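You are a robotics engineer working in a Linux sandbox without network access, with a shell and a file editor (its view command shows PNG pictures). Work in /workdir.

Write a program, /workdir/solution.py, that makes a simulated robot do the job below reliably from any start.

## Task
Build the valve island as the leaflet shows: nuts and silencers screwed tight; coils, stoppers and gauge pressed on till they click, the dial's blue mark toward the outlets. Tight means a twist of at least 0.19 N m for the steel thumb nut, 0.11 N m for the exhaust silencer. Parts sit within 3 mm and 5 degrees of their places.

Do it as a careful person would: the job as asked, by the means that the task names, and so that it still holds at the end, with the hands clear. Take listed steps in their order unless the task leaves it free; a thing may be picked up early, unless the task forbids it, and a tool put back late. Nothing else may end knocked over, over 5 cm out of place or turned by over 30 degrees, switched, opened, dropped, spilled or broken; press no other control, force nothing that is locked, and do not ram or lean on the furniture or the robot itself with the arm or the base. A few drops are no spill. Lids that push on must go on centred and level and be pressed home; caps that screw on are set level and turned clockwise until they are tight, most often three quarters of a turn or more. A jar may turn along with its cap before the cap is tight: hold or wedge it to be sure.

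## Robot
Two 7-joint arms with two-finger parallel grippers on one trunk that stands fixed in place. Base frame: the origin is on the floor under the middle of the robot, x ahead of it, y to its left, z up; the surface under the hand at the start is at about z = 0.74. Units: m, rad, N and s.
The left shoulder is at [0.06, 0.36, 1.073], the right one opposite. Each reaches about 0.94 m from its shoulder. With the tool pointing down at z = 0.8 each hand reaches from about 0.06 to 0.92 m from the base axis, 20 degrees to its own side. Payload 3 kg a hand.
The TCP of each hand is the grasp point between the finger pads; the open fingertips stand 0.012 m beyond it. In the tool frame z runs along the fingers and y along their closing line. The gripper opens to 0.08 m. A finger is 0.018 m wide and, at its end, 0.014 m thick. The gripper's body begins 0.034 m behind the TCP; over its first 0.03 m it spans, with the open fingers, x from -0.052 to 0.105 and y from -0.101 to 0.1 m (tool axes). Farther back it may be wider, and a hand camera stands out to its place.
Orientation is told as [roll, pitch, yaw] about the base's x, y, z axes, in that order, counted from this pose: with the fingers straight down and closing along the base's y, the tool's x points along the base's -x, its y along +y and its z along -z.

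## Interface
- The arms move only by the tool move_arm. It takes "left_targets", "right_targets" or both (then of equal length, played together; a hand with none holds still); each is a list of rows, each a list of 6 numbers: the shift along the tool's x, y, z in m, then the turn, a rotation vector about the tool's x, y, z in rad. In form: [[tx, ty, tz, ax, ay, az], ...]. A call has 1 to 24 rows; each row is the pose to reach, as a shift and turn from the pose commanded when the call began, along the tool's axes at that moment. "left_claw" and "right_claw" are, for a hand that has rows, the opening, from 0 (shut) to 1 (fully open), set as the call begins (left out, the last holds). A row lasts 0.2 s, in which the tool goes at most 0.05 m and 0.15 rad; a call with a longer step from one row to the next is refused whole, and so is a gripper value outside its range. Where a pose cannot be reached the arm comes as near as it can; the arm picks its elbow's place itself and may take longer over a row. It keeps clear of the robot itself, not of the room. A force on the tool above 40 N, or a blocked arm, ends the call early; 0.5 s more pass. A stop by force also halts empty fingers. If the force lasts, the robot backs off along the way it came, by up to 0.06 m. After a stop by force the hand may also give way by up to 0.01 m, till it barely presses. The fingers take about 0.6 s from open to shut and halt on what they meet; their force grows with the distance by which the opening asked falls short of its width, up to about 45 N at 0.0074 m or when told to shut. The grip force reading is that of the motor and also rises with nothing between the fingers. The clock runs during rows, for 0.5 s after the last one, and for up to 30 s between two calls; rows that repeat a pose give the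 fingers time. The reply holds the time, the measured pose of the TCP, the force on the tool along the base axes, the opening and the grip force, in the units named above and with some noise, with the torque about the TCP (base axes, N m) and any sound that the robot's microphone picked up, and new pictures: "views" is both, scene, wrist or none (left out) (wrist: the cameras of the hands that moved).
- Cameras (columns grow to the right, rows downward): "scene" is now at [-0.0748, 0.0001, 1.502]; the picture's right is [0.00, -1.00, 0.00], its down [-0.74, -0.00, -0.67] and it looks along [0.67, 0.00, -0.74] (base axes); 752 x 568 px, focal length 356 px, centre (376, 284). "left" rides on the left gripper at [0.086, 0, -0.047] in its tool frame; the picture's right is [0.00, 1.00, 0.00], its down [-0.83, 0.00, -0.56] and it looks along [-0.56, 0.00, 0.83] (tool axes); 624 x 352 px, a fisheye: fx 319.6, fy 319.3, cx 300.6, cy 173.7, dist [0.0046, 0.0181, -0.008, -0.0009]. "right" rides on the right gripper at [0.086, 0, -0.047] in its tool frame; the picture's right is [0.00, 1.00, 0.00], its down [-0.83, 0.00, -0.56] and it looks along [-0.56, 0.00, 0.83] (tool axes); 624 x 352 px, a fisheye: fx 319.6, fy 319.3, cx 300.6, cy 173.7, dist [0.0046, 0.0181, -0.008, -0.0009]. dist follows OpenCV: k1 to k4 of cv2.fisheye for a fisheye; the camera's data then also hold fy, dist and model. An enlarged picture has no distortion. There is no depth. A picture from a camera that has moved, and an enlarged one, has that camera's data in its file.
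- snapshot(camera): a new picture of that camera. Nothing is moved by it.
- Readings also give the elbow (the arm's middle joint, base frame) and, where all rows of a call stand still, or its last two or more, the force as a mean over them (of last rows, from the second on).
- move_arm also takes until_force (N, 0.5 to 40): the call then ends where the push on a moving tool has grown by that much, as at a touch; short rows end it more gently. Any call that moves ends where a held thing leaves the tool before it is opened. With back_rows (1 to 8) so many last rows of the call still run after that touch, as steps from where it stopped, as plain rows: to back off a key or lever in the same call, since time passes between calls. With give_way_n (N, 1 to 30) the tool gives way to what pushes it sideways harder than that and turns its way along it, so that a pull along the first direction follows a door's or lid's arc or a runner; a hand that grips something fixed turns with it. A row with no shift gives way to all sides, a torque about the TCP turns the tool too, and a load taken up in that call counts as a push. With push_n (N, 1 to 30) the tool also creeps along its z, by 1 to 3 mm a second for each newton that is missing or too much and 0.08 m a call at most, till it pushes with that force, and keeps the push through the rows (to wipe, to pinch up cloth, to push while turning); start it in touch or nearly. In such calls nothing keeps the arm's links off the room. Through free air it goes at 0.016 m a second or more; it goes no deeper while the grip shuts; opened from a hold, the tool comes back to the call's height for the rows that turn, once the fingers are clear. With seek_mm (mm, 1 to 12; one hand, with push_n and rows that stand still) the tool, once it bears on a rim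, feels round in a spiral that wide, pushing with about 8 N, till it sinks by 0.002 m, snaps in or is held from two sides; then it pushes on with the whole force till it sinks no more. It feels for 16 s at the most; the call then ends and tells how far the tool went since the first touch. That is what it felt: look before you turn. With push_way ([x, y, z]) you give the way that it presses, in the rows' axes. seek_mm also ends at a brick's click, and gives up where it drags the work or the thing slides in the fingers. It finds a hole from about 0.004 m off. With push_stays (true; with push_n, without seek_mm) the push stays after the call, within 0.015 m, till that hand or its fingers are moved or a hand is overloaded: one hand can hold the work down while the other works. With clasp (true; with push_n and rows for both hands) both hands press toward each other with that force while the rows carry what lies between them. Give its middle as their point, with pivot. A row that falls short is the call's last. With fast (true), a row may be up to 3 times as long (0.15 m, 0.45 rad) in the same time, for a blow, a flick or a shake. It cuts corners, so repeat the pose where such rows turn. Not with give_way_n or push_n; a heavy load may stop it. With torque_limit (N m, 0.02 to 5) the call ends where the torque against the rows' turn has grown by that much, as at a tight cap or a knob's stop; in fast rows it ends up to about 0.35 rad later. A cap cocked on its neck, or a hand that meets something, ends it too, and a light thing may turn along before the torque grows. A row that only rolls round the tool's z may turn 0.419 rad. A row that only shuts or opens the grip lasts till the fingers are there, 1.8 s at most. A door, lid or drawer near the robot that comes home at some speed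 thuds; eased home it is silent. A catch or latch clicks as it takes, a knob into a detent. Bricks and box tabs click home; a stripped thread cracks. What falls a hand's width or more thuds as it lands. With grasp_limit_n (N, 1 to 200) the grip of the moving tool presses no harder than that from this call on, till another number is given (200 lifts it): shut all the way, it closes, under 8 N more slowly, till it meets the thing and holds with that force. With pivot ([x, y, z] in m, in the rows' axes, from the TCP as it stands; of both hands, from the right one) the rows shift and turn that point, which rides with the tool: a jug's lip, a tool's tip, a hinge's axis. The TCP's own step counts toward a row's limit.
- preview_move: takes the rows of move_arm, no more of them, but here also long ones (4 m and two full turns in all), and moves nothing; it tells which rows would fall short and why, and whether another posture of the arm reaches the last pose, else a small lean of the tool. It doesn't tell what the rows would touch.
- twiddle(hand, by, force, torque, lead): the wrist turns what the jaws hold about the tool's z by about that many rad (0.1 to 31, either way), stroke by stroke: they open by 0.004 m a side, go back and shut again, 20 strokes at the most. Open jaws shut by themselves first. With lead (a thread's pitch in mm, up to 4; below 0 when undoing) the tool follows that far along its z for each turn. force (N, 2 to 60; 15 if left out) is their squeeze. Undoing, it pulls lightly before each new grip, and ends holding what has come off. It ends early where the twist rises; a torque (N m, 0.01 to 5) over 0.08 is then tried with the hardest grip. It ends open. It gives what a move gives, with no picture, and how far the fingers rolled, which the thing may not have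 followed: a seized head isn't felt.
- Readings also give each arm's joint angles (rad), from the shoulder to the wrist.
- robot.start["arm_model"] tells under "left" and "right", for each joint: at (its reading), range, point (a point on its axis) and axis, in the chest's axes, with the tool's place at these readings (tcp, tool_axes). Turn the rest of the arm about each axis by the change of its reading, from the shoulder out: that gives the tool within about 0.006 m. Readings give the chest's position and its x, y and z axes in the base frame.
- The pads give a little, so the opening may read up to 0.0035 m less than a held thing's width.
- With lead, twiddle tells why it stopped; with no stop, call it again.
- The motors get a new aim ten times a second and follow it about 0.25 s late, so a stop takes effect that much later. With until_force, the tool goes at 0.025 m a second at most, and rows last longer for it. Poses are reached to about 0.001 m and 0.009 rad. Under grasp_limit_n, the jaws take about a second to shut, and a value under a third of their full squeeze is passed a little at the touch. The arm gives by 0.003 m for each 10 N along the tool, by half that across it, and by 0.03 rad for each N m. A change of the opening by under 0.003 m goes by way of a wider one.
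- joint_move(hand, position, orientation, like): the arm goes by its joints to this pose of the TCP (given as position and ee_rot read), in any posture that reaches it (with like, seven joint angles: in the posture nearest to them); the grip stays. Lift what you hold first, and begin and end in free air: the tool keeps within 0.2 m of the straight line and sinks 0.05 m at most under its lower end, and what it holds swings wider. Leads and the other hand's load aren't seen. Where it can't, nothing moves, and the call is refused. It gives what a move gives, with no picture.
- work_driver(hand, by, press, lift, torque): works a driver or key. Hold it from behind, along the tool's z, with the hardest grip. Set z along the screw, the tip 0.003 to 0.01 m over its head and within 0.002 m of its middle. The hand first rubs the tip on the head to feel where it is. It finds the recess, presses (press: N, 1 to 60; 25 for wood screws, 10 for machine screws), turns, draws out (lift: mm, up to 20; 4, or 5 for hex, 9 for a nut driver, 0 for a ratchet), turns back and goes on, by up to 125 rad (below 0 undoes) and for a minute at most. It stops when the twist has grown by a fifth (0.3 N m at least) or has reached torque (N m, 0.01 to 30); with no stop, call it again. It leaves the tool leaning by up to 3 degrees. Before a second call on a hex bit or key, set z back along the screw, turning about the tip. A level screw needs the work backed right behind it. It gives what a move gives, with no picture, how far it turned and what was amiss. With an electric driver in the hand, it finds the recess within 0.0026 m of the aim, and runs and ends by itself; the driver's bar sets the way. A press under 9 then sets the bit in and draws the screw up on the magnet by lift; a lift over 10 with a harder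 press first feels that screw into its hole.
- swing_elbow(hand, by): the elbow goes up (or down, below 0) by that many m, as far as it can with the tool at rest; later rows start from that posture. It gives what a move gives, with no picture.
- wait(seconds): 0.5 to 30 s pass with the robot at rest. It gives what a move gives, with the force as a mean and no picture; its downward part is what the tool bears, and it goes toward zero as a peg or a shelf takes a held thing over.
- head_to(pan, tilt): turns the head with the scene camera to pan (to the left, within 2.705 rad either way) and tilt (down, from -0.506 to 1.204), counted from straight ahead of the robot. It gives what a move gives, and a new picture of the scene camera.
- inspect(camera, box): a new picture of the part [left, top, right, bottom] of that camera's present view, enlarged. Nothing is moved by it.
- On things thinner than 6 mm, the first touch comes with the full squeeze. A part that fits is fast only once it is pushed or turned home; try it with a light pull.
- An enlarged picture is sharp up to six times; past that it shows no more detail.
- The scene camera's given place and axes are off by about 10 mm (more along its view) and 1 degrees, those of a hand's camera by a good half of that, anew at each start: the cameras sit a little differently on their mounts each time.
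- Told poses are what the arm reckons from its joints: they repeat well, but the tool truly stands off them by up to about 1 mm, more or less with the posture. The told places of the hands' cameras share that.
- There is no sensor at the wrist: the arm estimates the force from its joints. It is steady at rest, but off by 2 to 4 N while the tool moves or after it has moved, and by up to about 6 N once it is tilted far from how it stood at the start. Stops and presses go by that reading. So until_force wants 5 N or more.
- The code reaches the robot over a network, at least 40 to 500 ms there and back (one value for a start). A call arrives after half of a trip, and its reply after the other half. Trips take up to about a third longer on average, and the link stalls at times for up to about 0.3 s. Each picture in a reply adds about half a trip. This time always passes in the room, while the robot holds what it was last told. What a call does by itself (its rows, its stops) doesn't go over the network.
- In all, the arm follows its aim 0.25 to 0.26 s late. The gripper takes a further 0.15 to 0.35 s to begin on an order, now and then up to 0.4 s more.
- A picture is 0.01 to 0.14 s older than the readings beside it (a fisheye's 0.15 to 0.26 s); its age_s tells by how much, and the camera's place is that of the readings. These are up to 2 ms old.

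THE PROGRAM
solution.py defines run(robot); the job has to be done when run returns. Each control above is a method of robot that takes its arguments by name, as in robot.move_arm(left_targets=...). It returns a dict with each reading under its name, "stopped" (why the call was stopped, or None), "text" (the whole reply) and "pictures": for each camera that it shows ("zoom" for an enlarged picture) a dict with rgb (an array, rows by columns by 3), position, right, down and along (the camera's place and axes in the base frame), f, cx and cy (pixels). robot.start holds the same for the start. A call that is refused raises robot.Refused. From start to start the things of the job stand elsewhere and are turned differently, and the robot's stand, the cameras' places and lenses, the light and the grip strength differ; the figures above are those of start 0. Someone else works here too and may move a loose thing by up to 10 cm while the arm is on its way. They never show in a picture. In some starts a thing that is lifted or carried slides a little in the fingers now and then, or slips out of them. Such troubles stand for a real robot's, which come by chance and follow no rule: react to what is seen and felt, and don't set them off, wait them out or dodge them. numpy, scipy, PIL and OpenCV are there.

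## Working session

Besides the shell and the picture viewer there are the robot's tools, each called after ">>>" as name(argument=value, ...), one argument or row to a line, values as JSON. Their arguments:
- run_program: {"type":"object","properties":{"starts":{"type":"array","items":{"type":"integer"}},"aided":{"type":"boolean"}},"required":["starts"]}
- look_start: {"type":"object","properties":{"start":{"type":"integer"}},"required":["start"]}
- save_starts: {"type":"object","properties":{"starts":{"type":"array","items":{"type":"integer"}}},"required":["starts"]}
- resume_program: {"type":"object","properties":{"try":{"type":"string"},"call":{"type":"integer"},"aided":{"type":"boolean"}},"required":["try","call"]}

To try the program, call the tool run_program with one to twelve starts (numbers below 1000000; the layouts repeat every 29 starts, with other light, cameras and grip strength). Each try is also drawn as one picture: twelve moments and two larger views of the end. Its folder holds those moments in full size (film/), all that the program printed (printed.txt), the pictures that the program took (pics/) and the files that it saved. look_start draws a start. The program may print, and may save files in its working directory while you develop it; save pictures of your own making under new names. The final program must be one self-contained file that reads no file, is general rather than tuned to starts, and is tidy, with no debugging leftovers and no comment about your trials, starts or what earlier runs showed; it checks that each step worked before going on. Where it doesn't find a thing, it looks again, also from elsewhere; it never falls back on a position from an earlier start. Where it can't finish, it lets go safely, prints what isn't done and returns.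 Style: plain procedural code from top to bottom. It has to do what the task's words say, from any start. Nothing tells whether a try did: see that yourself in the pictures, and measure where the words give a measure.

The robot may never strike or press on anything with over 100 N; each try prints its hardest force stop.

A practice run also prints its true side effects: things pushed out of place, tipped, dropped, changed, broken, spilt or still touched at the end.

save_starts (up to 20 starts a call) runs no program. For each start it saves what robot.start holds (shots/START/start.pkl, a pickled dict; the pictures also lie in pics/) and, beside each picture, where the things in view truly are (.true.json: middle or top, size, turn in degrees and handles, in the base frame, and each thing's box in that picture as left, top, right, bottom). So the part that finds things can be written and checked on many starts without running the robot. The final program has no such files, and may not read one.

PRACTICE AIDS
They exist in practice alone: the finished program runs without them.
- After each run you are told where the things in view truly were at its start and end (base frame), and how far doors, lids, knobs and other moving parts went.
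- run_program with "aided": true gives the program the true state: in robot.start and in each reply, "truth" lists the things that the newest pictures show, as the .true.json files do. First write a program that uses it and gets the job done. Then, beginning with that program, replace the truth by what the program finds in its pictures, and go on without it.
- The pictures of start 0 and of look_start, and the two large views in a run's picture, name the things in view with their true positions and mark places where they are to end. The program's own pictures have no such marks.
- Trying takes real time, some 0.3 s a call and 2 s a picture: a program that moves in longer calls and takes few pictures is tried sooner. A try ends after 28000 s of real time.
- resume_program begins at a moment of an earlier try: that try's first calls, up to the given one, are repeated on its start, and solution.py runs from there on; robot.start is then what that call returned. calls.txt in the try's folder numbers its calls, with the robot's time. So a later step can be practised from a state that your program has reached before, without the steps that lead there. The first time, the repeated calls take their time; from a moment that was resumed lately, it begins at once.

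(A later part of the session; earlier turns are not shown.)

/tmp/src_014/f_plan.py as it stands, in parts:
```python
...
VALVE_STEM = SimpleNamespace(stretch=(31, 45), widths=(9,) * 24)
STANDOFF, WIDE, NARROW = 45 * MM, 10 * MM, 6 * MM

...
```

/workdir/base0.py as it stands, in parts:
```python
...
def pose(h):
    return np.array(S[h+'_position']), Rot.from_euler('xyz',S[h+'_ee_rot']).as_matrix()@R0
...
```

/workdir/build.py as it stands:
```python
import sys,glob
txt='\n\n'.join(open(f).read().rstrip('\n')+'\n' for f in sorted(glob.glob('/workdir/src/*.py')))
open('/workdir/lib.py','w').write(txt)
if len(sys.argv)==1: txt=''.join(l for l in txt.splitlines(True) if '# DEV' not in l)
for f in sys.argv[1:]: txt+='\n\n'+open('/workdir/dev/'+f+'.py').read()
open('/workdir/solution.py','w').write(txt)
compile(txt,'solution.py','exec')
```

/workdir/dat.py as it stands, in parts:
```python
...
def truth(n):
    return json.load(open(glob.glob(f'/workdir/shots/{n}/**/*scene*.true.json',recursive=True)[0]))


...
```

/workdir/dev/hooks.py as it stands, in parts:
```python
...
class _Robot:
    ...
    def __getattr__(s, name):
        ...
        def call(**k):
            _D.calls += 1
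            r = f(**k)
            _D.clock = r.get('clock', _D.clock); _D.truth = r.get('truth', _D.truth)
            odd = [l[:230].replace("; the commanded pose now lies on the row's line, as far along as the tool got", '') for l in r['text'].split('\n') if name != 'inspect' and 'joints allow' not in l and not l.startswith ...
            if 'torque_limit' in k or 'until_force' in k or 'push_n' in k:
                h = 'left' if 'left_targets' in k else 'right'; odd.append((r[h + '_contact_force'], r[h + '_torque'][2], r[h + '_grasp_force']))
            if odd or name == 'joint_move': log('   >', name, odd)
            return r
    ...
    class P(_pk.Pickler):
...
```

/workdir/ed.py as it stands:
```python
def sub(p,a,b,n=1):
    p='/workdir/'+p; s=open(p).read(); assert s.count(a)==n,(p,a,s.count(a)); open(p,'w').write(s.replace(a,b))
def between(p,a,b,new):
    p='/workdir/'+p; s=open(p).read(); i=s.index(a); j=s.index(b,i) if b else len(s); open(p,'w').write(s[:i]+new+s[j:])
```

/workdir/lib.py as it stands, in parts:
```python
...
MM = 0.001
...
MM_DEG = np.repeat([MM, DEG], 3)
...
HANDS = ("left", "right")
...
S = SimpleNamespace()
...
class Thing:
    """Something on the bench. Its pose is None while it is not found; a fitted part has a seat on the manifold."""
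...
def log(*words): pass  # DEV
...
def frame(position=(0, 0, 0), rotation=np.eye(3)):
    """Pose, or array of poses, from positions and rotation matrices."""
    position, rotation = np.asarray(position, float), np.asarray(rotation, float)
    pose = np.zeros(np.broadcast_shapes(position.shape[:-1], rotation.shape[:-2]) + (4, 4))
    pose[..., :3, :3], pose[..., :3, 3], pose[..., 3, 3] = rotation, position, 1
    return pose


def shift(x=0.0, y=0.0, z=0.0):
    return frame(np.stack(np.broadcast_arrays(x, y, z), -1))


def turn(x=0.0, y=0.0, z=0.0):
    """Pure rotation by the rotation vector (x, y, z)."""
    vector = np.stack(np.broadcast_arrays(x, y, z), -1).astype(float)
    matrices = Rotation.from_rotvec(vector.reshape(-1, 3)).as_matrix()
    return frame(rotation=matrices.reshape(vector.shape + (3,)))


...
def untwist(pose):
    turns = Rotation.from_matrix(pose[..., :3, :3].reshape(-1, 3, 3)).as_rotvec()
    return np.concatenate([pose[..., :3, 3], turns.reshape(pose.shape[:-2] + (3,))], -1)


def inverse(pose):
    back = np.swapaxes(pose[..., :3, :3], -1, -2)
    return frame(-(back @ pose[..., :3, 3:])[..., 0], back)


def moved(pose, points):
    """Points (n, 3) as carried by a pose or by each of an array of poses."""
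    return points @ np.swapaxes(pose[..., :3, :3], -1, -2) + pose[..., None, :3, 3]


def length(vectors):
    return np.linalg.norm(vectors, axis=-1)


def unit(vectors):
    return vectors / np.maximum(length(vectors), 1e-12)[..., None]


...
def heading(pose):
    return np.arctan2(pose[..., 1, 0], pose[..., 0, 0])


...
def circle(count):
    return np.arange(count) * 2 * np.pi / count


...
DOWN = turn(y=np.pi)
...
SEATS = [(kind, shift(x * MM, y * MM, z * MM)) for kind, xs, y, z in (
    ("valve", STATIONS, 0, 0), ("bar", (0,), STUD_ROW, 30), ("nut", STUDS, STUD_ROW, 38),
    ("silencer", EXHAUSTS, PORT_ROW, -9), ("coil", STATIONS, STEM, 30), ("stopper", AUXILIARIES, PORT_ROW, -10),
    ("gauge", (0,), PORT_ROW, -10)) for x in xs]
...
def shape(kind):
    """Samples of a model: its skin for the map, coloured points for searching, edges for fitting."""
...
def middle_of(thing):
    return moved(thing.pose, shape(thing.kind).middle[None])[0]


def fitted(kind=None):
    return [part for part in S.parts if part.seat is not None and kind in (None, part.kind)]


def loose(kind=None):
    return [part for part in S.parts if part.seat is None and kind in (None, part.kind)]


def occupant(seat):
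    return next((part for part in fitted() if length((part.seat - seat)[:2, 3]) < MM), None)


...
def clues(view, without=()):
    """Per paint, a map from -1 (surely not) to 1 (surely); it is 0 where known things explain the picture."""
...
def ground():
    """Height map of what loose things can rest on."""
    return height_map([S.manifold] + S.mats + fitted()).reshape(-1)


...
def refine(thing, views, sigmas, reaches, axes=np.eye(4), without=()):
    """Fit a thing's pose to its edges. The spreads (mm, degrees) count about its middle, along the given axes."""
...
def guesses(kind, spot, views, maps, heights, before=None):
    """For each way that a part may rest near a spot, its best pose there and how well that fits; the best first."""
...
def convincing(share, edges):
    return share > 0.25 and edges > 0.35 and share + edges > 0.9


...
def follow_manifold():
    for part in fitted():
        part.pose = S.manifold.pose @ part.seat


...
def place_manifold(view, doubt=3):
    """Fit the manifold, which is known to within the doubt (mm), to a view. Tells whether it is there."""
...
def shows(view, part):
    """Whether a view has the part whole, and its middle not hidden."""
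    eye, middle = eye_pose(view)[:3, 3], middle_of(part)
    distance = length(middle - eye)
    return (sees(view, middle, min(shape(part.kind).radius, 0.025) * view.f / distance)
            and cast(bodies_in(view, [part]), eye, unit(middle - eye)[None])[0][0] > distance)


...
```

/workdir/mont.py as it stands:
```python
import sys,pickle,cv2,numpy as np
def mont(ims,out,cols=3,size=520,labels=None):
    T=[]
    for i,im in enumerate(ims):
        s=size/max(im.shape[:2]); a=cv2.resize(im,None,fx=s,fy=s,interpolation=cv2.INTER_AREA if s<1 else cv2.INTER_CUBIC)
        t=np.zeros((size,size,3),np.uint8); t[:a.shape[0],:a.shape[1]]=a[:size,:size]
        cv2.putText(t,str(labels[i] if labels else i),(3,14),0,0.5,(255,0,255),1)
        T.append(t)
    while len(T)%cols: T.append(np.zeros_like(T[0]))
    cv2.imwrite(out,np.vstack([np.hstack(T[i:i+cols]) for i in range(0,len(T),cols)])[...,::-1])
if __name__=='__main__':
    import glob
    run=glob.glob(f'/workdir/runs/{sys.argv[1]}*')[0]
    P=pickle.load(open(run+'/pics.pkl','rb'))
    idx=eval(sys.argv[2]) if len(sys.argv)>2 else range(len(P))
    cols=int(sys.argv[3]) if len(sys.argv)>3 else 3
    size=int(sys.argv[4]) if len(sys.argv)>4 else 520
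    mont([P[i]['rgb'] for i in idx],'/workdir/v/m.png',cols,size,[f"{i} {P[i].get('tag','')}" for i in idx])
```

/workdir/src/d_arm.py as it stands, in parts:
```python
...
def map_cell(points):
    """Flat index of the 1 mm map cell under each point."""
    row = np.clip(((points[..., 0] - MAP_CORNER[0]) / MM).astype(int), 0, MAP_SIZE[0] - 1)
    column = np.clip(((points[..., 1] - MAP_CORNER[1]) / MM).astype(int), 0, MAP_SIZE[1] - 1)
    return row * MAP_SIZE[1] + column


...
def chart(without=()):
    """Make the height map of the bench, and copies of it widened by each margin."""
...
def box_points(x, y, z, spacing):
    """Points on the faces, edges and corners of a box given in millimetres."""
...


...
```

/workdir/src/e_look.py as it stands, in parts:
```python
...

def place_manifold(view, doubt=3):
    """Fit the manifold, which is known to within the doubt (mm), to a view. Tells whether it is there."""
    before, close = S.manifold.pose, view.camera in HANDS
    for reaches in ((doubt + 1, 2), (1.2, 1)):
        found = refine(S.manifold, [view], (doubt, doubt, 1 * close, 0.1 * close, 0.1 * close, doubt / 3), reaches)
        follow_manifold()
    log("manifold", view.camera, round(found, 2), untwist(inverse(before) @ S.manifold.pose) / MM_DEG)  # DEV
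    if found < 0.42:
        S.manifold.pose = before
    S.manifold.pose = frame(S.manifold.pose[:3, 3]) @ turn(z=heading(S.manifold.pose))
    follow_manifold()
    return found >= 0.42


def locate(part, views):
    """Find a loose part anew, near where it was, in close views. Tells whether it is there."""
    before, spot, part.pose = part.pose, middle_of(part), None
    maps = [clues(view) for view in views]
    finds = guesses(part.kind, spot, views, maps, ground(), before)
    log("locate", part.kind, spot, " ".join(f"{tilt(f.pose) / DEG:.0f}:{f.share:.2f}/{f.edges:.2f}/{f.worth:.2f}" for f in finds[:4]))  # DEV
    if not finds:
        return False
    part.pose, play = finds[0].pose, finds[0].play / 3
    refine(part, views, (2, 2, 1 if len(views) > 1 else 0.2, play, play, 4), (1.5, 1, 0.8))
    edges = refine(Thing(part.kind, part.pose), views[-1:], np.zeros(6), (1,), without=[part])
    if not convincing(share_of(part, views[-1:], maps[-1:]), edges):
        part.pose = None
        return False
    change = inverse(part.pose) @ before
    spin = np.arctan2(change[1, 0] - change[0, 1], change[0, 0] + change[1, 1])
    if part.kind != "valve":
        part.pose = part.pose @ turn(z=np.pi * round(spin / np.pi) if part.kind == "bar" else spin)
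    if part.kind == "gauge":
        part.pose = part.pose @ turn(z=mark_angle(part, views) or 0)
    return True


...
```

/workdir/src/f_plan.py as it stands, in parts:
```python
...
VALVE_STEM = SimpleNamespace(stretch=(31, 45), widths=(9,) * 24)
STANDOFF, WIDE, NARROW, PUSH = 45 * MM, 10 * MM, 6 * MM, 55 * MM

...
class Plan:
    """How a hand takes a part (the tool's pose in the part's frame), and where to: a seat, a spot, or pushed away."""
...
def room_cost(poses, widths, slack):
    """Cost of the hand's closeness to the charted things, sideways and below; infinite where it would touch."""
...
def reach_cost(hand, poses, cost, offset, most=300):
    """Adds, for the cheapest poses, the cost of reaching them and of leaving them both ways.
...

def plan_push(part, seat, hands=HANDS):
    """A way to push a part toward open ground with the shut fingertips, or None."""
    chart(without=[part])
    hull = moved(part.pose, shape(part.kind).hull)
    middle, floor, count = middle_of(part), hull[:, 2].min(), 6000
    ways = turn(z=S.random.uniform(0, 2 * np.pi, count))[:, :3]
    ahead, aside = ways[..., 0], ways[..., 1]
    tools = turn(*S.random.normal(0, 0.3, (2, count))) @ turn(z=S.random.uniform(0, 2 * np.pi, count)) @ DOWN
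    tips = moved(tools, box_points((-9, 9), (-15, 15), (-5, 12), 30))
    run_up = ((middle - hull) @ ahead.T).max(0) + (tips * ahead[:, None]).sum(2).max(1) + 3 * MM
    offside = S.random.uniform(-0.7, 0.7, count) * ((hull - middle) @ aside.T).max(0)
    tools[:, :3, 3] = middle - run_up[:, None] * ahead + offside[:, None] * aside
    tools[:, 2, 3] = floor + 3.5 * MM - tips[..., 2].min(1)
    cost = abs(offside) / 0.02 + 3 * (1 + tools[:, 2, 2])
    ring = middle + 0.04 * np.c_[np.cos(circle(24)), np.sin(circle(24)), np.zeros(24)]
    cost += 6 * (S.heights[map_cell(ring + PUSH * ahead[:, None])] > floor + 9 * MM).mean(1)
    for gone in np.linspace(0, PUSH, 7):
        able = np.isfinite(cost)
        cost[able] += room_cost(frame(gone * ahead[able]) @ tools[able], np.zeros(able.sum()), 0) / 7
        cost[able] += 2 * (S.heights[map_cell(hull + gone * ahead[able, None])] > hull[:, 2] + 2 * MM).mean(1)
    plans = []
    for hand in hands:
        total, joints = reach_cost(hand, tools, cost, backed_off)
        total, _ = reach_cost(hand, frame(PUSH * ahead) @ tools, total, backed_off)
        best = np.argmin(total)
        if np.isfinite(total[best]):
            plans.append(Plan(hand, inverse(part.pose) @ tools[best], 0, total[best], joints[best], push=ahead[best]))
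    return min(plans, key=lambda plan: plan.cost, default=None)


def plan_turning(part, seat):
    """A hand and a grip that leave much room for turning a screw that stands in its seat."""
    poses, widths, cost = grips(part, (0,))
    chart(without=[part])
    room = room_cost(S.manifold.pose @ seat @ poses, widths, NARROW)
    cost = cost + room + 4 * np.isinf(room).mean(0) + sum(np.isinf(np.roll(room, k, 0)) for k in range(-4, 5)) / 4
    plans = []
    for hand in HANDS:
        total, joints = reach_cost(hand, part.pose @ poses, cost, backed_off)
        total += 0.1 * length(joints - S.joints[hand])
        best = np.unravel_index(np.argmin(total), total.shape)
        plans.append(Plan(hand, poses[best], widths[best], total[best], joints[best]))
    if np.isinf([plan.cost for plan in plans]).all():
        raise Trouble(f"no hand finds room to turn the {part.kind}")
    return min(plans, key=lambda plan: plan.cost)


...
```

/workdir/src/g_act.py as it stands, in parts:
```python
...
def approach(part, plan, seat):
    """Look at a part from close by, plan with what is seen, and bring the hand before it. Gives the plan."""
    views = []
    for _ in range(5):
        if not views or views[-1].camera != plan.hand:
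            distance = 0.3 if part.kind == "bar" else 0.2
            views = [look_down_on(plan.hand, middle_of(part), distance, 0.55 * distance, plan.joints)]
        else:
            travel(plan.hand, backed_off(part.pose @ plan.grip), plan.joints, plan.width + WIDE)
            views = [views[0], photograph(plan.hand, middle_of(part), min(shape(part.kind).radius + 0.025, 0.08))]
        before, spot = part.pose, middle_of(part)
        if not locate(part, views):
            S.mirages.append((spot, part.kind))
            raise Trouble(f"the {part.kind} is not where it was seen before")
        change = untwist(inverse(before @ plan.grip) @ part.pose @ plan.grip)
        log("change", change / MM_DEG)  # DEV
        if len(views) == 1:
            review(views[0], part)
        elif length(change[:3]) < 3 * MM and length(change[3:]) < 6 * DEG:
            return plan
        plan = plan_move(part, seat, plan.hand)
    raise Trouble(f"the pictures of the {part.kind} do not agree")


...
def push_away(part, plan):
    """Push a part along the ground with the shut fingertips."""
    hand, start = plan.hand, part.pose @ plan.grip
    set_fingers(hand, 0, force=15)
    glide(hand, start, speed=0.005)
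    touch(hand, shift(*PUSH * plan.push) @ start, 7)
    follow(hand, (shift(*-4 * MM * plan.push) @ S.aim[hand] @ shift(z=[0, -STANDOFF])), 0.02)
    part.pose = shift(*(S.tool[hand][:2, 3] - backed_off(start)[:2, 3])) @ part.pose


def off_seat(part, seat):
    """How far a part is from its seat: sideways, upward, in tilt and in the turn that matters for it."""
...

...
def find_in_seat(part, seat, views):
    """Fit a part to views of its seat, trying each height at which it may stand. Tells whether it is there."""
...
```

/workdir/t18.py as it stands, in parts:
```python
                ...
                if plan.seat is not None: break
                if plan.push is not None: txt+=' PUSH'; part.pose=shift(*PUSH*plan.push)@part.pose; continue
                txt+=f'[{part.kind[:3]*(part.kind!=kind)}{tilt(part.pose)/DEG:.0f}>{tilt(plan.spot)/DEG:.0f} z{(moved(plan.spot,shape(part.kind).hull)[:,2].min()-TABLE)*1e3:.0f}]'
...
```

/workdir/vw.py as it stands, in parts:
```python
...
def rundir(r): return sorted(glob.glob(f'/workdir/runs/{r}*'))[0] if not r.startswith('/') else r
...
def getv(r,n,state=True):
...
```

```bash
cd /workdir; python3 - <<'E'
from ed import *
between('src/f_plan.py','def plan_push','def plan_turning','''def plan_push(part, seat, hands=HANDS):
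    """A way to push a part toward open ground with the shut fingertips, or None."""
    chart(without=[part])
    hull = moved(part.pose, shape(part.kind).hull)
    middle, floor, count = middle_of(part), hull[:, 2].min(), 20000
    ahead, aside, _ = turn(z=S.random.uniform(0, 2 * np.pi, count))[:, :3, :3].transpose(2, 0, 1)
    tools = turn(*S.random.normal(0, 0.3, (2, count))) @ turn(z=S.random.uniform(0, 2 * np.pi, count)) @ DOWN
    tips = moved(tools, box_points((-9, 9), (-15, 15), (-5, 12), 30))
    run_up = ((middle - hull[::5]) @ ahead.T).max(0) + (tips * ahead[:, None]).sum(2).max(1) + 3 * MM
    offside = S.random.uniform(-0.8, 0.8, count) * ((hull[::5] - middle) @ aside.T).max(0)
    tools[:, :3, 3] = middle - run_up[:, None] * ahead + offside[:, None] * aside
    tools[:, 2, 3] = floor + 5 * MM - tips[..., 2].min(1)
    pushes = S.random.uniform(0.02, 0.07, (count, 1)) * ahead
    ring = middle + 0.04 * turn(z=circle(24))[:, :3, 0]
    crowding = (S.heights[map_cell(ring + pushes[:, None])] > floor + 9 * MM).mean(1)
    cost = abs(offside) / 0.02 + 3 * (1 + tools[:, 2, 2]) + 8 * crowding - 30 * length(pushes)
    for share in np.linspace(0, 1, 8):
        able = np.isfinite(cost)
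        cost[able] += room_cost(frame(share * pushes[able]) @ tools[able], np.zeros(able.sum()), 0) / 8
        able = np.isfinite(cost)
        cost[able] += 3 * (S.heights[map_cell(hull[::5] + share * pushes[able, None])] > hull[::5, 2] + 2 * MM).mean(1)
    plans = []
    for hand in hands:
        total, joints = reach_cost(hand, tools, cost, backed_off)
        total, _ = reach_cost(hand, frame(pushes) @ tools, total, backed_off)
        best = np.argmin(total)
        if np.isfinite(total[best]):
            plans.append(Plan(hand, inverse(part.pose) @ tools[best], 0, total[best], joints[best], push=pushes[best]))
    return min(plans, key=lambda plan: plan.cost, default=None)


''')
sub('src/f_plan.py','STANDOFF, WIDE, NARROW, PUSH = 45 * MM, 10 * MM, 6 * MM, 55 * MM','STANDOFF, WIDE, NARROW = 45 * MM, 10 * MM, 6 * MM')
sub('src/g_act.py','shift(*PUSH * plan.push) @ start','frame(plan.push) @ start')
sub('src/g_act.py','(shift(*-4 * MM * plan.push) @ S.aim[hand] @ shift(z=[0, -STANDOFF]))','frame(-4 * MM * unit(plan.push)) @ S.aim[hand] @ shift(z=[0, -STANDOFF])')
sub('t27.py','(PUSH,','(1,')
sub('t18.py','PUSH*plan.push','plan.push')
E
python3 build.py hooks; python3 t27.py
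```

```text
locate silencer [ 0.77 -0.18  0.76] 91:0.80/0.86/1.86 51:0.54/0.32/1.02 0:0.61/0.28/0.87 180:0.23/0.23/0.36
True [[-0.31  0.84 -0.44  0.78]
 [ 0.17 -0.4  -0.9  -0.17]
 [-0.93 -0.36 -0.02  0.75]
 [ 0.    0.    0.    1.  ]]
right 1.1666170678491772 [-0.   -0.04  0.  ] [[-0.877, 0.474, -0.082, 0.774], [0.438, 0.856, 0.275, -0.149], [0.201, 0.205, -0.958, 0.761], [0.0, 0.0, 0.0, 1.0]] 4.189250503
right 2.357631957761069 [-0.01 -0.04  0.  ] [[-0.816, 0.576, -0.046, 0.781], [0.524, 0.771, 0.362, -0.151], [0.244, 0.271, -0.931, 0.762], [0.0, 0.0, 0.0, 1.0]] 3.3990072599999994
right 0.6897124891625832 [-0.   -0.06  0.  ] [[-0.691, 0.671, -0.269, 0.774], [0.578, 0.736, 0.353, -0.149], [0.435, 0.088, -0.896, 0.76], [0.0, 0.0, 0.0, 1.0]] 3.145951764000001
```

View /workdir/v/m.png

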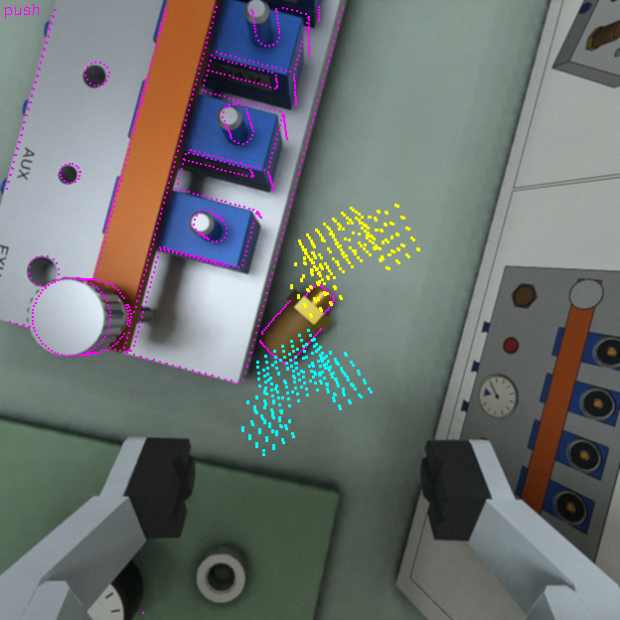

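```bash
cd /workdir; python3 - <<'E'
from ed import *
sub('src/g_act.py','''        before, spot = part.pose, middle_of(part)
''','''        before, spot = part.pose, middle_of(part)
        if len(views) == 1 and length(spot - middle_of(S.manifold)) < 0.2:
            place_manifold(views[0])
''')
E
python3 build.py hooks; cat > t29.py <<'E'
from vw import *
import re,collections
names={'nut':'steel thumb nut','silencer':'exhaust silencer','coil':'valve coil','stopper':'blanking stopper','valve':'solenoid valve','bar':'clamp bar'}
got=[]; lib.log=lambda *w: got.append(w)
R=collections.defaultdict(list)
for r in sys.argv[1:]:
    idx=[(int(m.group(1))-1,m.group(2)) for l in open(rundir(r)+'/log.txt') if (m:=re.search(r' v(\d+) .*\] seated (\w+)',l))]
    for n,kind in idx:
        v=getv(r,n); part=min([p for p in loose(kind) if p.pose is not None],key=lambda p:length(middle_of(p)-v.target))
        seats=[s for k,s in SEATS if k==kind]; seat=min(seats,key=lambda s:off_seat(part,s).aside); h=off_seat(part,seat).height
        place_manifold(v); q=got[-1][2]; part.pose=S.manifold.pose@seat@shift(z=h)
        ok=find_in_seat(part,seat,[v]); worth=got[-1][2]; h2=off_seat(part,seat).height*1e3
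        T=v.truth['things'] if isinstance(v.truth,dict) else v.truth
        tr=[t for t in T if t['name']==names.get(kind) and length((np.array(t['centre'])-middle_of(part))[:2])<.01]
        th=(tr[0]['foot_top_z'][0]-.766-seat[2,3])*1e3 if tr else np.nan
        R[kind].append((ok,worth,h2,th,q))
        if not ok or abs(h2-th)>1.2: print(r,n,kind,ok,worth,round(h*1e3,1),round(h2,1),round(th,1),q)
        part.seat=seat
        for k2,s2 in SEATS:
            if not occupant(s2) and k2 in (kind,{'bar':'nut','nut':'silencer','silencer':'coil','coil':'stopper','stopper':'gauge'}.get(kind)) and n%2:
                ph=Thing(k2,S.manifold.pose@s2)
                if shows(v,ph):
                    ok2=find_in_seat(ph,s2,[v]); w2=got[-1][2]
                    g=guesses(k2,middle_of(ph),[v],[clues(v)],ground())[:1]
                    R['empty '+k2].append((ok2,w2,bool(g and convincing(g[0].share,g[0].edges)),0,0))
for k,a in R.items():
    a=np.array(a,float); d=a[:,2]-a[:,3]
    print(k,len(a),'ok',a[:,0].sum(),'worth',np.percentile(a[:,1],[0,10,50,100]),'dh',np.nanmean(d).round(2),np.nanstd(d).round(2),'home h',np.mean(a[abs(np.nan_to_num(a[:,3]))<1.1,2]).round(2),'man',a[:,4].min())
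E
(timeout 560 python3 t29.py 014_start5 014_start0 014_start8 > v/a.txt 2>&1 & timeout 560 python3 t29.py 014_start10 014_start19 > v/b.txt 2>&1; wait); grep -v Warn v/a.txt | cut -c1-150; grep -v Warn v/b.txt | cut -c1-150
```

```text
  print(k,len(a),'ok',a[:,0].sum(),'worth',np.percentile(a[:,1],[0,10,50,100]),'dh',np.nanmean(d).round(2),np.nanstd(d).round(2),'home h',np.mean(a[ab
  var = nanvar(a, axis=axis, dtype=dtype, out=out, ddof=ddof,
valve 12 ok 12.0 worth [1.08 1.1  1.17 1.28] dh 0.08 0.1 home h 0.08 man 0.7300000190734863
empty valve 3 ok 0.0 worth [0.15 0.15 0.16 0.16] dh 0.0 0.0 home h 0.0 man 0.0
bar 3 ok 3.0 worth [1.33 1.34 1.38 1.4 ] dh 0.27 0.34 home h 0.27 man 0.75
empty nut 1 ok 0.0 worth [0.25 0.25 0.25 0.25] dh 0.0 0.0 home h 0.0 man 0.0
nut 37 ok 37.0 worth [0.61 0.65 0.93 1.08] dh -0.1 0.35 home h 0.11 man 0.7099999785423279
empty silencer 24 ok 0.0 worth [0.   0.01 0.03 0.13] dh 0.0 0.0 home h 0.0 man 0.0
silencer 31 ok 31.0 worth [0.92 0.98 1.01 1.07] dh 0.6 0.18 home h 0.71 man 0.6200000047683716
coil 4 ok 4.0 worth [1.   1.02 1.06 1.08] dh 0.4 0.11 home h 0.4 man 0.699999988079071
stopper 2 ok 2.0 worth [1.25 1.25 1.25 1.26] dh 0.16 0.07 home h 0.16 man 0.6600000262260437
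empty gauge 1 ok 0.0 worth [0.05 0.05 0.05 0.05] dh 0.0 0.0 home h 0.0 man 0.0
gauge 1 ok 1.0 worth [1.2 1.2 1.2 1.2] dh nan nan home h -0.32 man 0.6499999761581421
  print(k,len(a),'ok',a[:,0].sum(),'worth',np.percentile(a[:,1],[0,10,50,100]),'dh',np.nanmean(d).round(2),np.nanstd(d).round(2),'home h',np.mean(a[ab
  var = nanvar(a, axis=axis, dtype=dtype, out=out, ddof=ddof,
valve 8 ok 8.0 worth [0.98 1.06 1.17 1.26] dh 0.23 0.12 home h 0.23 man 0.6600000262260437
empty valve 4 ok 0.0 worth [0.04 0.06 0.1  0.15] dh 0.0 0.0 home h 0.0 man 0.0
bar 2 ok 2.0 worth [1.38 1.38 1.39 1.4 ] dh 0.22 0.2 home h 0.22 man 0.7099999785423279
nut 40 ok 40.0 worth [0.57 0.62 0.8  1.  ] dh -0.1 0.48 home h 0.41 man 0.6700000166893005
empty silencer 16 ok 0.0 worth [0.01 0.01 0.04 0.12] dh 0.0 0.0 home h 0.0 man 0.0
silencer 33 ok 33.0 worth [0.92 0.95 0.98 1.06] dh 0.41 0.31 home h 0.72 man 0.6800000071525574
coil 4 ok 4.0 worth [1.01 1.02 1.05 1.09] dh 0.62 0.25 home h 0.62 man 0.5099999904632568
empty stopper 6 ok 0.0 worth [0.07 0.08 0.12 0.2 ] dh 0.0 0.0 home h 0.0 man 0.0
stopper 2 ok 2.0 worth [1.21 1.21 1.23 1.25] dh 0.51 0.22 home h 0.51 man 0.6000000238418579
empty gauge 2 ok 0.0 worth [0.03 0.03 0.04 0.04] dh 0.0 0.0 home h 0.0 man 0.0
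gauge 1 ok 1.0 worth [1.18 1.18 1.18 1.18] dh nan nan home h -0.07 man 0.5299999713897705
empty nut 1 ok 0.0 worth [0.24 0.24 0.24 0.24] dh 0.0 0.0 home h 0.0 man 0.0
```

```bash
cd /workdir; cat > t30.py <<'E'
from vw import *
import re,collections
got=[]; lib.log=lambda *w: got.append(w)
R=collections.defaultdict(list)
for r in sys.argv[1:]:
    idx=[int(m.group(1))-1 for l in open(rundir(r)+'/log.txt') if (m:=re.search(r' v(\d+) .*\] manifold (left|right)',l))]
    for n in idx[:8]+idx[-14:]:
        v=getv(r,n); k='late' if len(fitted())>9 else 'early'
        place_manifold(v); R[k].append(got[-1][2]); P=S.manifold.pose
        for d in (3,6,12,40):
            a=S.random.uniform(0,7); S.manifold.pose=P@shift(d*MM*np.cos(a),d*MM*np.sin(a)); follow_manifold(); ok=place_manifold(v)
            e=length((S.manifold.pose-P)[:2,3])*1e3
            if e>.8: R[k,d,'wrong'].append(got[-1][2])
for k,a in R.items(): print(k,len(a),np.percentile(a,[0,10,50,90,100]))
E
(timeout 560 python3 t30.py 014_start5 > v/a.txt 2>&1 & timeout 560 python3 t30.py 014_start10 011_start8 > v/b.txt 2>&1; wait); cat v/a.txt v/b.txt
```

```text
early 9 [0.7  0.8  0.86 0.96 0.96]
('early', 6, 'wrong') 7 [0.21 0.25 0.38 0.44 0.44]
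('early', 12, 'wrong') 9 [0.05 0.06 0.08 0.1  0.1 ]
('early', 40, 'wrong') 9 [0.04 0.06 0.16 0.23 0.25]
late 13 [0.42 0.65 0.73 0.77 0.78]
('late', 6, 'wrong') 13 [0.13 0.14 0.2  0.35 0.49]
('late', 12, 'wrong') 13 [0.07 0.07 0.08 0.09 0.11]
('late', 40, 'wrong') 13 [0.05 0.05 0.08 0.11 0.11]
('late', 3, 'wrong') 2 [0.28 0.29 0.31 0.33 0.33]
early 19 [0.31 0.63 0.91 0.97 0.98]
('early', 6, 'wrong') 16 [0.07 0.16 0.4  0.45 0.49]
('early', 12, 'wrong') 19 [0.03 0.06 0.08 0.13 0.39]
('early', 40, 'wrong') 19 [0.04 0.05 0.14 0.22 0.24]
late 25 [0.51 0.55 0.7  0.75 0.84]
('late', 6, 'wrong') 25 [0.16 0.17 0.2  0.34 0.37]
('late', 12, 'wrong') 25 [0.05 0.06 0.09 0.12 0.12]
('late', 40, 'wrong') 25 [0.05 0.06 0.08 0.1  0.13]
('late', 3, 'wrong') 3 [0.31 0.32 0.34 0.4  0.41]
('early', 3, 'wrong') 2 [0.79 0.81 0.88 0.94 0.96]
```

```bash
cd /workdir; python3 - <<'E'
from ed import *
between('src/e_look.py','def place_manifold','def locate','''def place_manifold(view, doubt=3):
    """Fit the manifold, which is known to about the doubt (mm), to a view. Tells whether it is there."""
    before, close = S.manifold.pose, view.camera in HANDS
    best, most = before, 0.4
    for step in np.r_[0, 1.5 * doubt * MM * np.exp(1j * circle(6))]:
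        S.manifold.pose = before @ shift(step.real, step.imag)
        for reaches in ((doubt + 1, 2), (1.2, 1)):
            follow_manifold()
            found = refine(S.manifold, [view], (doubt, doubt, 1 * close, 0.1 * close, 0.1 * close, doubt / 3), reaches)
        if found > most + 0.03 * bool(step):
            best, most = S.manifold.pose, found
        if most > 0.6:
            break
    log("manifold", view.camera, round(most, 2), untwist(inverse(before) @ best) / MM_DEG)  # DEV
    S.manifold.pose = frame(best[:3, 3]) @ turn(z=heading(best))
    follow_manifold()
    return best is not before


''')
sub('dev/hooks.py',"            if odd or name == 'joint_move'","            if r['stopped'] and 'as much as was asked' not in r['stopped'] and 'torque' not in r['stopped']: odd.append((r['left_joint angles'], r['right_joint angles']))\n            if odd or name == 'joint_move'")
sub('dev/hooks.py',"l.startswith(('clock',","l.startswith(('stops so far', 'clock',")
E
python3 build.py hooks; (timeout 560 python3 t30.py 014_start5 > v/a.txt 2>&1 & timeout 560 python3 t18.py "[0,1,2,6,10,14]" > v/b.txt 2>&1; wait); cat v/a.txt v/b.txt
```

```text
early 9 [0.7  0.8  0.86 0.96 0.96]
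('early', 12, 'wrong') 9 [0.4 0.4 0.4 0.4 0.4]
('early', 40, 'wrong') 9 [0.4 0.4 0.4 0.4 0.4]
late 13 [0.64 0.65 0.73 0.77 0.78]
('late', 12, 'wrong') 13 [0.4 0.4 0.4 0.4 0.4]
('late', 40, 'wrong') 13 [0.4 0.4 0.4 0.4 0.4]
0 23s gau R10p110[87>90 z0] R2p35[90>0 z0] L2
1 23s val L2p50[0>0 z0] R1
2 55s val L1p45[1>0 z0] R1 | nut R2p40[0>0 z0] R1 | sil R1p5[0>0 z0] R0 | coi L2p35[26>0 z0] R2
6 35s val L3p30[0>0 z0] R1 | sil R1p25[0>0 z0] R0
10 81s WAY coil 1 | val L1p35[0>0 z0] R1 | val L10p105[92>90 z0] R4p60[90>0 z0] R1 | coi L1p5[0>0 z0] R2
14 34s val L1p15[0>0 z0] R1
```

>>> run_program(
  starts=[0,19,6,2,12,16],
  aided=true,
)

```text
start 0: the program ran to its end; ended at 1556 s after 653 calls; force stops 0; side effects: pressed on wallx- with the arm or base; picture: runs/015_start0/film.png
truly, at the start (base frame, m): valve manifold middle [0.694, 0.027, 0.778], turned -91.0 degrees; solenoid valve middle [0.62, 0.306, 0.771], turned -1.0 degrees; solenoid valve middle [0.54, 0.329, 0.771], turned -11.0 degrees; solenoid valve middle [0.62, 0.362, 0.771], turned -85.0 degrees; solenoid valve middle [0.695, 0.24, 0.771], turned -173.0 degrees; clamp bar middle [0.477, 0.042, 0.744], turned 117.0 degrees; valve coil middle [0.754, 0.201, 0.752], turned 121.0 degrees; valve coil middle [0.743, 0.546, 0.752], turned 166.0 degrees; valve coil middle [0.699, 0.435, 0.76], turned -98.0 degrees; valve coil middle [0.627, 0.45, 0.76], turned 40.0 degrees; steel thumb nut middle [0.676, -0.134, 0.76], turned -58.0 degrees; exhaust silencer middle [0.801, 0.178, 0.76], turned 7.0 degrees; blanking stopper middle [0.658, -0.21, 0.761], turned 6.0 degrees; steel thumb nut middle [0.679, -0.311, 0.76], turned -171.0 degrees; exhaust silencer middle [0.705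, -0.416, 0.76], turned 15.0 degrees; blanking stopper middle [0.591, -0.013, 0.753], turned 7.0 degrees
truly, at the end (base frame, m): valve manifold middle [0.692, 0.026, 0.778], turned -91.0 degrees; solenoid valve middle [0.723, 0.005, 0.789], turned -91.0 degrees; solenoid valve middle [0.724, 0.085, 0.789], turned -91.0 degrees; solenoid valve middle [0.723, 0.045, 0.789], turned -91.0 degrees; solenoid valve middle [0.723, -0.035, 0.789], turned -91.0 degrees; clamp bar middle [0.709, 0.025, 0.8], turned 89.0 degrees; valve coil middle [0.737, -0.035, 0.809], turned -174.0 degrees; valve coil middle [0.737, 0.045, 0.809], turned 16.0 degrees; valve coil middle [0.737, 0.005, 0.809], turned -101.0 degrees; valve coil middle [0.738, 0.085, 0.809], turned 11.0 degrees; steel thumb nut middle [0.711, 0.127, 0.816], turned -96.0 degrees; exhaust silencer middle [0.659, 0.121, 0.777], turned -128.0 degrees; blanking stopper middle [0.656, -0.022, 0.769], turned 35.0 degrees; steel thumb nut middle [0.708, -0.076, 0.816], turned -178.0 degrees; exhaust silencer middle [0.656, -0.069, 0.777], turned 101.0 degrees; blanking stopper middle [0.658, 0.074, 0.769], turned 2.0 degrees
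Trouble: the gauge is not where it was seen before.
Trouble: the gauge is not where it was seen before.
Trouble: the right hand was stopped on its way (stopped in row 15 (right hand): the arm was blocked (forearm on something outside); the commanded pose is now the measured one).
Trouble: the right hand was stopped on its way (stopped in row 2 (right hand): the arm was blocked; the commanded pose is now the measured one).
The valve island is built.

start 19: the program ran to its end; ended at 1342 s after 626 calls; force stops 0; side effects: none; picture: runs/015_start19/film.png
truly, at the start (base frame, m): valve manifold middle [0.678, -0.1, 0.778], turned -90.0 degrees; solenoid valve middle [0.768, 0.357, 0.763], turned -104.0 degrees; solenoid valve middle [0.918, 0.166, 0.763], turned 160.0 degrees; solenoid valve middle [0.49, 0.029, 0.763], turned 47.0 degrees; solenoid valve middle [0.76, 0.212, 0.771], turned -58.0 degrees; clamp bar middle [0.564, 0.241, 0.752], turned -71.0 degrees; valve coil middle [0.67, 0.07, 0.76], turned 128.0 degrees; valve coil middle [0.692, 0.117, 0.76], turned 26.0 degrees; valve coil middle [0.918, 0.257, 0.752], turned 62.0 degrees; valve coil middle [0.81, -0.028, 0.752], turned -120.0 degrees; steel thumb nut middle [0.547, -0.07, 0.752], turned 43.0 degrees; exhaust silencer middle [0.619, -0.443, 0.768], turned 63.0 degrees; blanking stopper middle [0.715, -0.427, 0.761], turned 48.0 degrees; steel thumb nut middle [0.526, -0.231, 0.752], turned 58.0 degrees; exhaust silencer middle [0.779, -0.105, 0.76], turned 180.0 degrees; blanking stopper middle [0.574, -0.434, 0.761], turned -120.0 degrees
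truly, at the end (base frame, m): valve manifold middle [0.677, -0.103, 0.778], turned -91.0 degrees; solenoid valve middle [0.708, -0.123, 0.789], turned -91.0 degrees; solenoid valve middle [0.708, -0.164, 0.789], turned -91.0 degrees; solenoid valve middle [0.709, -0.044, 0.789], turned -91.0 degrees; solenoid valve middle [0.709, -0.084, 0.789], turned -91.0 degrees; clamp bar middle [0.695, -0.103, 0.8], turned -91.0 degrees; valve coil middle [0.723, -0.084, 0.809], turned 11.0 degrees; valve coil middle [0.722, -0.124, 0.809], turned -166.0 degrees; valve coil middle [0.722, -0.164, 0.809], turned -136.0 degrees; valve coil middle [0.723, -0.044, 0.809], turned 161.0 degrees; steel thumb nut middle [0.693, -0.205, 0.816], turned -102.0 degrees; exhaust silencer middle [0.643, -0.008, 0.777], turned -156.0 degrees; blanking stopper middle [0.643, -0.055, 0.769], turned 7.0 degrees; steel thumb nut middle [0.695, -0.001, 0.817], turned -126.0 degrees; exhaust silencer middle [0.641, -0.198, 0.777], turned -33.0 degrees; blanking stopper middle [0.642, -0.151, 0.769], turned -152.0 degrees
Trouble: the nut is not where it was seen before.
Trouble: the stopper has left the fingers.
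The valve island is built.

start 6: the program ran to its end; ended at 1804 s after 697 calls; force stops 0; side effects: none; picture: runs/015_start6/film.png
truly, at the start (base frame, m): valve manifold middle [0.519, -0.097, 0.778], turned -153.0 degrees; solenoid valve middle [0.712, 0.291, 0.771], turned -13.0 degrees; solenoid valve middle [0.703, -0.114, 0.763], turned -85.0 degrees; solenoid valve middle [0.792, 0.085, 0.771], turned 40.0 degrees; solenoid valve middle [0.93, 0.279, 0.763], turned 100.0 degrees; clamp bar middle [0.604, 0.329, 0.751], turned -97.0 degrees; valve coil middle [0.864, 0.226, 0.752], turned 150.0 degrees; valve coil middle [0.785, -0.101, 0.752], turned -179.0 degrees; valve coil middle [0.461, 0.102, 0.752], turned -59.0 degrees; valve coil middle [0.735, -0.035, 0.752], turned 122.0 degrees; steel thumb nut middle [0.542, -0.413, 0.76], turned 112.0 degrees; exhaust silencer middle [0.766, -0.212, 0.76], turned 137.0 degrees; blanking stopper middle [0.708, -0.38, 0.761], turned -87.0 degrees; steel thumb nut middle [0.566, -0.364, 0.76], turned -70.0 degrees; exhaust silencer middle [0.804, -0.011, 0.76], turned 86.0 degrees; blanking stopper middle [0.753, -0.281, 0.761], turned 111.0 degrees
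truly, at the end (base frame, m): valve manifold middle [0.517, -0.103, 0.778], turned -154.0 degrees; solenoid valve middle [0.585, -0.106, 0.789], turned -154.0 degrees; solenoid valve middle [0.549, -0.123, 0.789], turned -154.0 degrees; solenoid valve middle [0.512, -0.141, 0.789], turned -154.0 degrees; solenoid valve middle [0.477, -0.158, 0.789], turned -155.0 degrees; clamp bar middle [0.525, -0.119, 0.8], turned -154.0 degrees; valve coil middle [0.483, -0.171, 0.809], turned 164.0 degrees; valve coil middle [0.555, -0.136, 0.809], turned -92.0 degrees; valve coil middle [0.519, -0.153, 0.809], turned -146.0 degrees; valve coil middle [0.591, -0.119, 0.809], turned 157.0 degrees; steel thumb nut middle [0.433, -0.163, 0.816], turned -89.0 degrees; exhaust silencer middle [0.588, -0.031, 0.777], turned -83.0 degrees; blanking stopper middle [0.545, -0.051, 0.769], turned 65.0 degrees; steel thumb nut middle [0.617, -0.075, 0.817], turned -29.0 degrees; exhaust silencer middle [0.416, -0.113, 0.777], turned -172.0 degrees; blanking stopper middle [0.459, -0.093, 0.769], turned 26.0 degrees
Trouble: the left hand met something on its way to the valve.
Trouble: the left hand met something on its way to the valve.
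Trouble: the left hand met something on its way to the valve.
Trouble: the left hand met something on its way to the valve.
Trouble: the left hand met something on its way to the valve.
Trouble: the picture does not show how the nut sits in the fingers.
The valve island is built.

start 2: the program ran to its end; ended at 1443 s after 621 calls; force stops 0; side effects: none; picture: runs/015_start2/film.png
truly, at the start (base frame, m): valve manifold middle [0.72, -0.068, 0.778], turned -92.0 degrees; solenoid valve middle [0.775, 0.227, 0.771], turned -177.0 degrees; solenoid valve middle [0.65, 0.412, 0.763], turned -147.0 degrees; solenoid valve middle [0.596, 0.015, 0.763], turned 149.0 degrees; solenoid valve middle [0.917, 0.4, 0.763], turned 57.0 degrees; clamp bar middle [0.628, 0.156, 0.752], turned 8.0 degrees; valve coil middle [0.803, 0.165, 0.76], turned 103.0 degrees; valve coil middle [0.825, 0.257, 0.76], turned -151.0 degrees; valve coil middle [0.614, 0.081, 0.752], turned -121.0 degrees; valve coil middle [0.876, 0.25, 0.756], turned -124.0 degrees; steel thumb nut middle [0.616, -0.243, 0.76], turned 115.0 degrees; exhaust silencer middle [0.566, -0.183, 0.76], turned 57.0 degrees; blanking stopper middle [0.506, -0.134, 0.753], turned 180.0 degrees; steel thumb nut middle [0.94, -0.434, 0.752], turned 45.0 degrees; exhaust silencer middle [0.829, -0.117, 0.76], turned -145.0 degrees; blanking stopper middle [0.847, -0.391, 0.761], turned 121.0 degrees
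truly, at the end (base frame, m): valve manifold middle [0.717, -0.07, 0.778], turned -93.0 degrees; solenoid valve middle [0.747, -0.092, 0.789], turned -93.0 degrees; solenoid valve middle [0.752, -0.012, 0.789], turned -93.0 degrees; solenoid valve middle [0.75, -0.052, 0.789], turned -93.0 degrees; solenoid valve middle [0.745, -0.132, 0.789], turned -93.0 degrees; clamp bar middle [0.735, -0.071, 0.8], turned -93.0 degrees; valve coil middle [0.761, -0.093, 0.809], turned 152.0 degrees; valve coil middle [0.764, -0.053, 0.809], turned 120.0 degrees; valve coil middle [0.766, -0.013, 0.809], turned 134.0 degrees; valve coil middle [0.759, -0.132, 0.809], turned -43.0 degrees; steel thumb nut middle [0.74, 0.031, 0.817], turned -26.0 degrees; exhaust silencer middle [0.687, 0.026, 0.777], turned 85.0 degrees; blanking stopper middle [0.685, -0.02, 0.769], turned -60.0 degrees; steel thumb nut middle [0.729, -0.173, 0.816], turned -112.0 degrees; exhaust silencer middle [0.677, -0.163, 0.777], turned -5.0 degrees; blanking stopper middle [0.68, -0.116, 0.769], turned 107.0 degrees
The left arm keeps its posture: it found no way there; nothing moved
The valve island is built.

start 12: the program ran to its end; ended at 1542 s after 652 calls; force stops 0; side effects: none; picture: runs/015_start12/film.png
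truly, at the start (base frame, m): valve manifold middle [0.728, 0.1, 0.778], turned -90.0 degrees; solenoid valve middle [0.621, 0.312, 0.771], turned -114.0 degrees; solenoid valve middle [0.785, 0.42, 0.771], turned 2.0 degrees; solenoid valve middle [0.895, 0.488, 0.767], turned -104.0 degrees; solenoid valve middle [0.706, 0.256, 0.763], turned 89.0 degrees; clamp bar middle [0.844, 0.566, 0.744], turned 172.0 degrees; valve coil middle [0.594, 0.204, 0.752], turned -112.0 degrees; valve coil middle [0.728, 0.458, 0.76], turned -87.0 degrees; valve coil middle [0.632, 0.538, 0.752], turned -3.0 degrees; valve coil middle [0.644, 0.44, 0.76], turned -142.0 degrees; steel thumb nut middle [0.624, 0.08, 0.752], turned -43.0 degrees; exhaust silencer middle [0.652, -0.083, 0.768], turned 86.0 degrees; blanking stopper middle [0.567, -0.119, 0.753], turned -155.0 degrees; steel thumb nut middle [0.595, -0.202, 0.76], turned 25.0 degrees; exhaust silencer middle [0.864, -0.144, 0.768], turned -126.0 degrees; blanking stopper middle [0.703, -0.282, 0.761], turned 116.0 degrees
truly, at the end (base frame, m): valve manifold middle [0.728, 0.1, 0.778], turned -91.0 degrees; solenoid valve middle [0.76, 0.119, 0.789], turned -91.0 degrees; solenoid valve middle [0.761, 0.159, 0.789], turned -91.0 degrees; solenoid valve middle [0.759, 0.039, 0.789], turned -91.0 degrees; solenoid valve middle [0.76, 0.079, 0.789], turned -91.0 degrees; clamp bar middle [0.746, 0.1, 0.8], turned 89.0 degrees; valve coil middle [0.774, 0.079, 0.809], turned 141.0 degrees; valve coil middle [0.774, 0.119, 0.809], turned 152.0 degrees; valve coil middle [0.773, 0.039, 0.809], turned -31.0 degrees; valve coil middle [0.775, 0.159, 0.809], turned -111.0 degrees; steel thumb nut middle [0.748,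 0.202, 0.816], turned 90.0 degrees; exhaust silencer middle [0.696, 0.196, 0.777], turned 35.0 degrees; blanking stopper middle [0.695, 0.149, 0.769], turned -84.0 degrees; steel thumb nut middle [0.744, -0.002, 0.816], turned -46.0 degrees; exhaust silencer middle [0.692, 0.006, 0.777], turned -27.0 degrees; blanking stopper middle [0.693, 0.053, 0.769], turned 135.0 degrees
Trouble: the coil has left the fingers.
The valve island is built.

start 16: the program ran to its end; ended at 2959 s after 1145 calls; force stops 0; side effects: none; picture: runs/015_start16/film.png
truly, at the start (base frame, m): valve manifold middle [0.677, 0.0, 0.778], turned -90.0 degrees; solenoid valve middle [0.728, 0.317, 0.771], turned 69.0 degrees; solenoid valve middle [0.533, 0.202, 0.771], turned 47.0 degrees; solenoid valve middle [0.563, 0.075, 0.763], turned -147.0 degrees; solenoid valve middle [0.734, 0.252, 0.771], turned 9.0 degrees; clamp bar middle [0.543, 0.343, 0.752], turned -144.0 degrees; valve coil middle [0.834, 0.467, 0.752], turned -133.0 degrees; valve coil middle [0.794, 0.137, 0.752], turned -165.0 degrees; valve coil middle [0.783, 0.075, 0.752], turned -51.0 degrees; valve coil middle [0.789, -0.035, 0.752], turned -89.0 degrees; steel thumb nut middle [0.869, -0.259, 0.752], turned 44.0 degrees; exhaust silencer middle [0.555, -0.001, 0.76], turned 138.0 degrees; blanking stopper middle [0.552, -0.117, 0.753], turned 58.0 degrees; steel thumb nut middle [0.561, -0.282, 0.76], turned -169.0 degrees; exhaust silencer middle [0.522, -0.175, 0.76], turned 113.0 degrees; blanking stopper middle [0.595, -0.376, 0.761], turned -84.0 degrees
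truly, at the end (base frame, m): valve manifold middle [0.677, 0.0, 0.778], turned -90.0 degrees; solenoid valve middle [0.709, 0.02, 0.789], turned -90.0 degrees; solenoid valve middle [0.709, -0.06, 0.789], turned -90.0 degrees; solenoid valve middle [0.709, 0.06, 0.789], turned -90.0 degrees; solenoid valve middle [0.709, -0.02, 0.789], turned -90.0 degrees; clamp bar middle [0.696, 0.001, 0.8], turned -90.0 degrees; valve coil middle [0.834, 0.467, 0.752], turned -133.0 degrees; valve coil middle [0.794, 0.137, 0.752], turned -165.0 degrees; valve coil middle [0.452, 0.016, 0.752], turned 168.0 degrees; valve coil middle [0.444, -0.097, 0.752], turned -96.0 degrees; steel thumb nut middle [0.49, -0.29, 0.752], turned -131.0 degrees; exhaust silencer middle [0.555, -0.001, 0.76], turned 138.0 degrees; blanking stopper middle [0.552, -0.117, 0.753], turned 58.0 degrees; steel thumb nut middle [0.695, 0.103, 0.817], turned 53.0 degrees; exhaust silencer middle [0.406, -0.168, 0.76], turned -22.0 degrees; blanking stopper middle [0.595, -0.376, 0.761], turned -84.0 degrees
Trouble: no nut can be taken so that it fits.
Trouble: no nut can be taken so that it fits.
Trouble: the nut is not where it was seen before.
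Trouble: the nut is not where it was seen before.
The right arm keeps its posture: it found no way there; nothing moved
Trouble: the nut is not where it was seen before.
Trouble: no nut can be taken so that it fits.
Trouble: no nut can be taken so that it fits.
Trouble: no nut can be taken so that it fits.
Not done: nut, nut, nut, silencer, silencer, coil, coil, coil, coil, stopper, stopper, gauge
```

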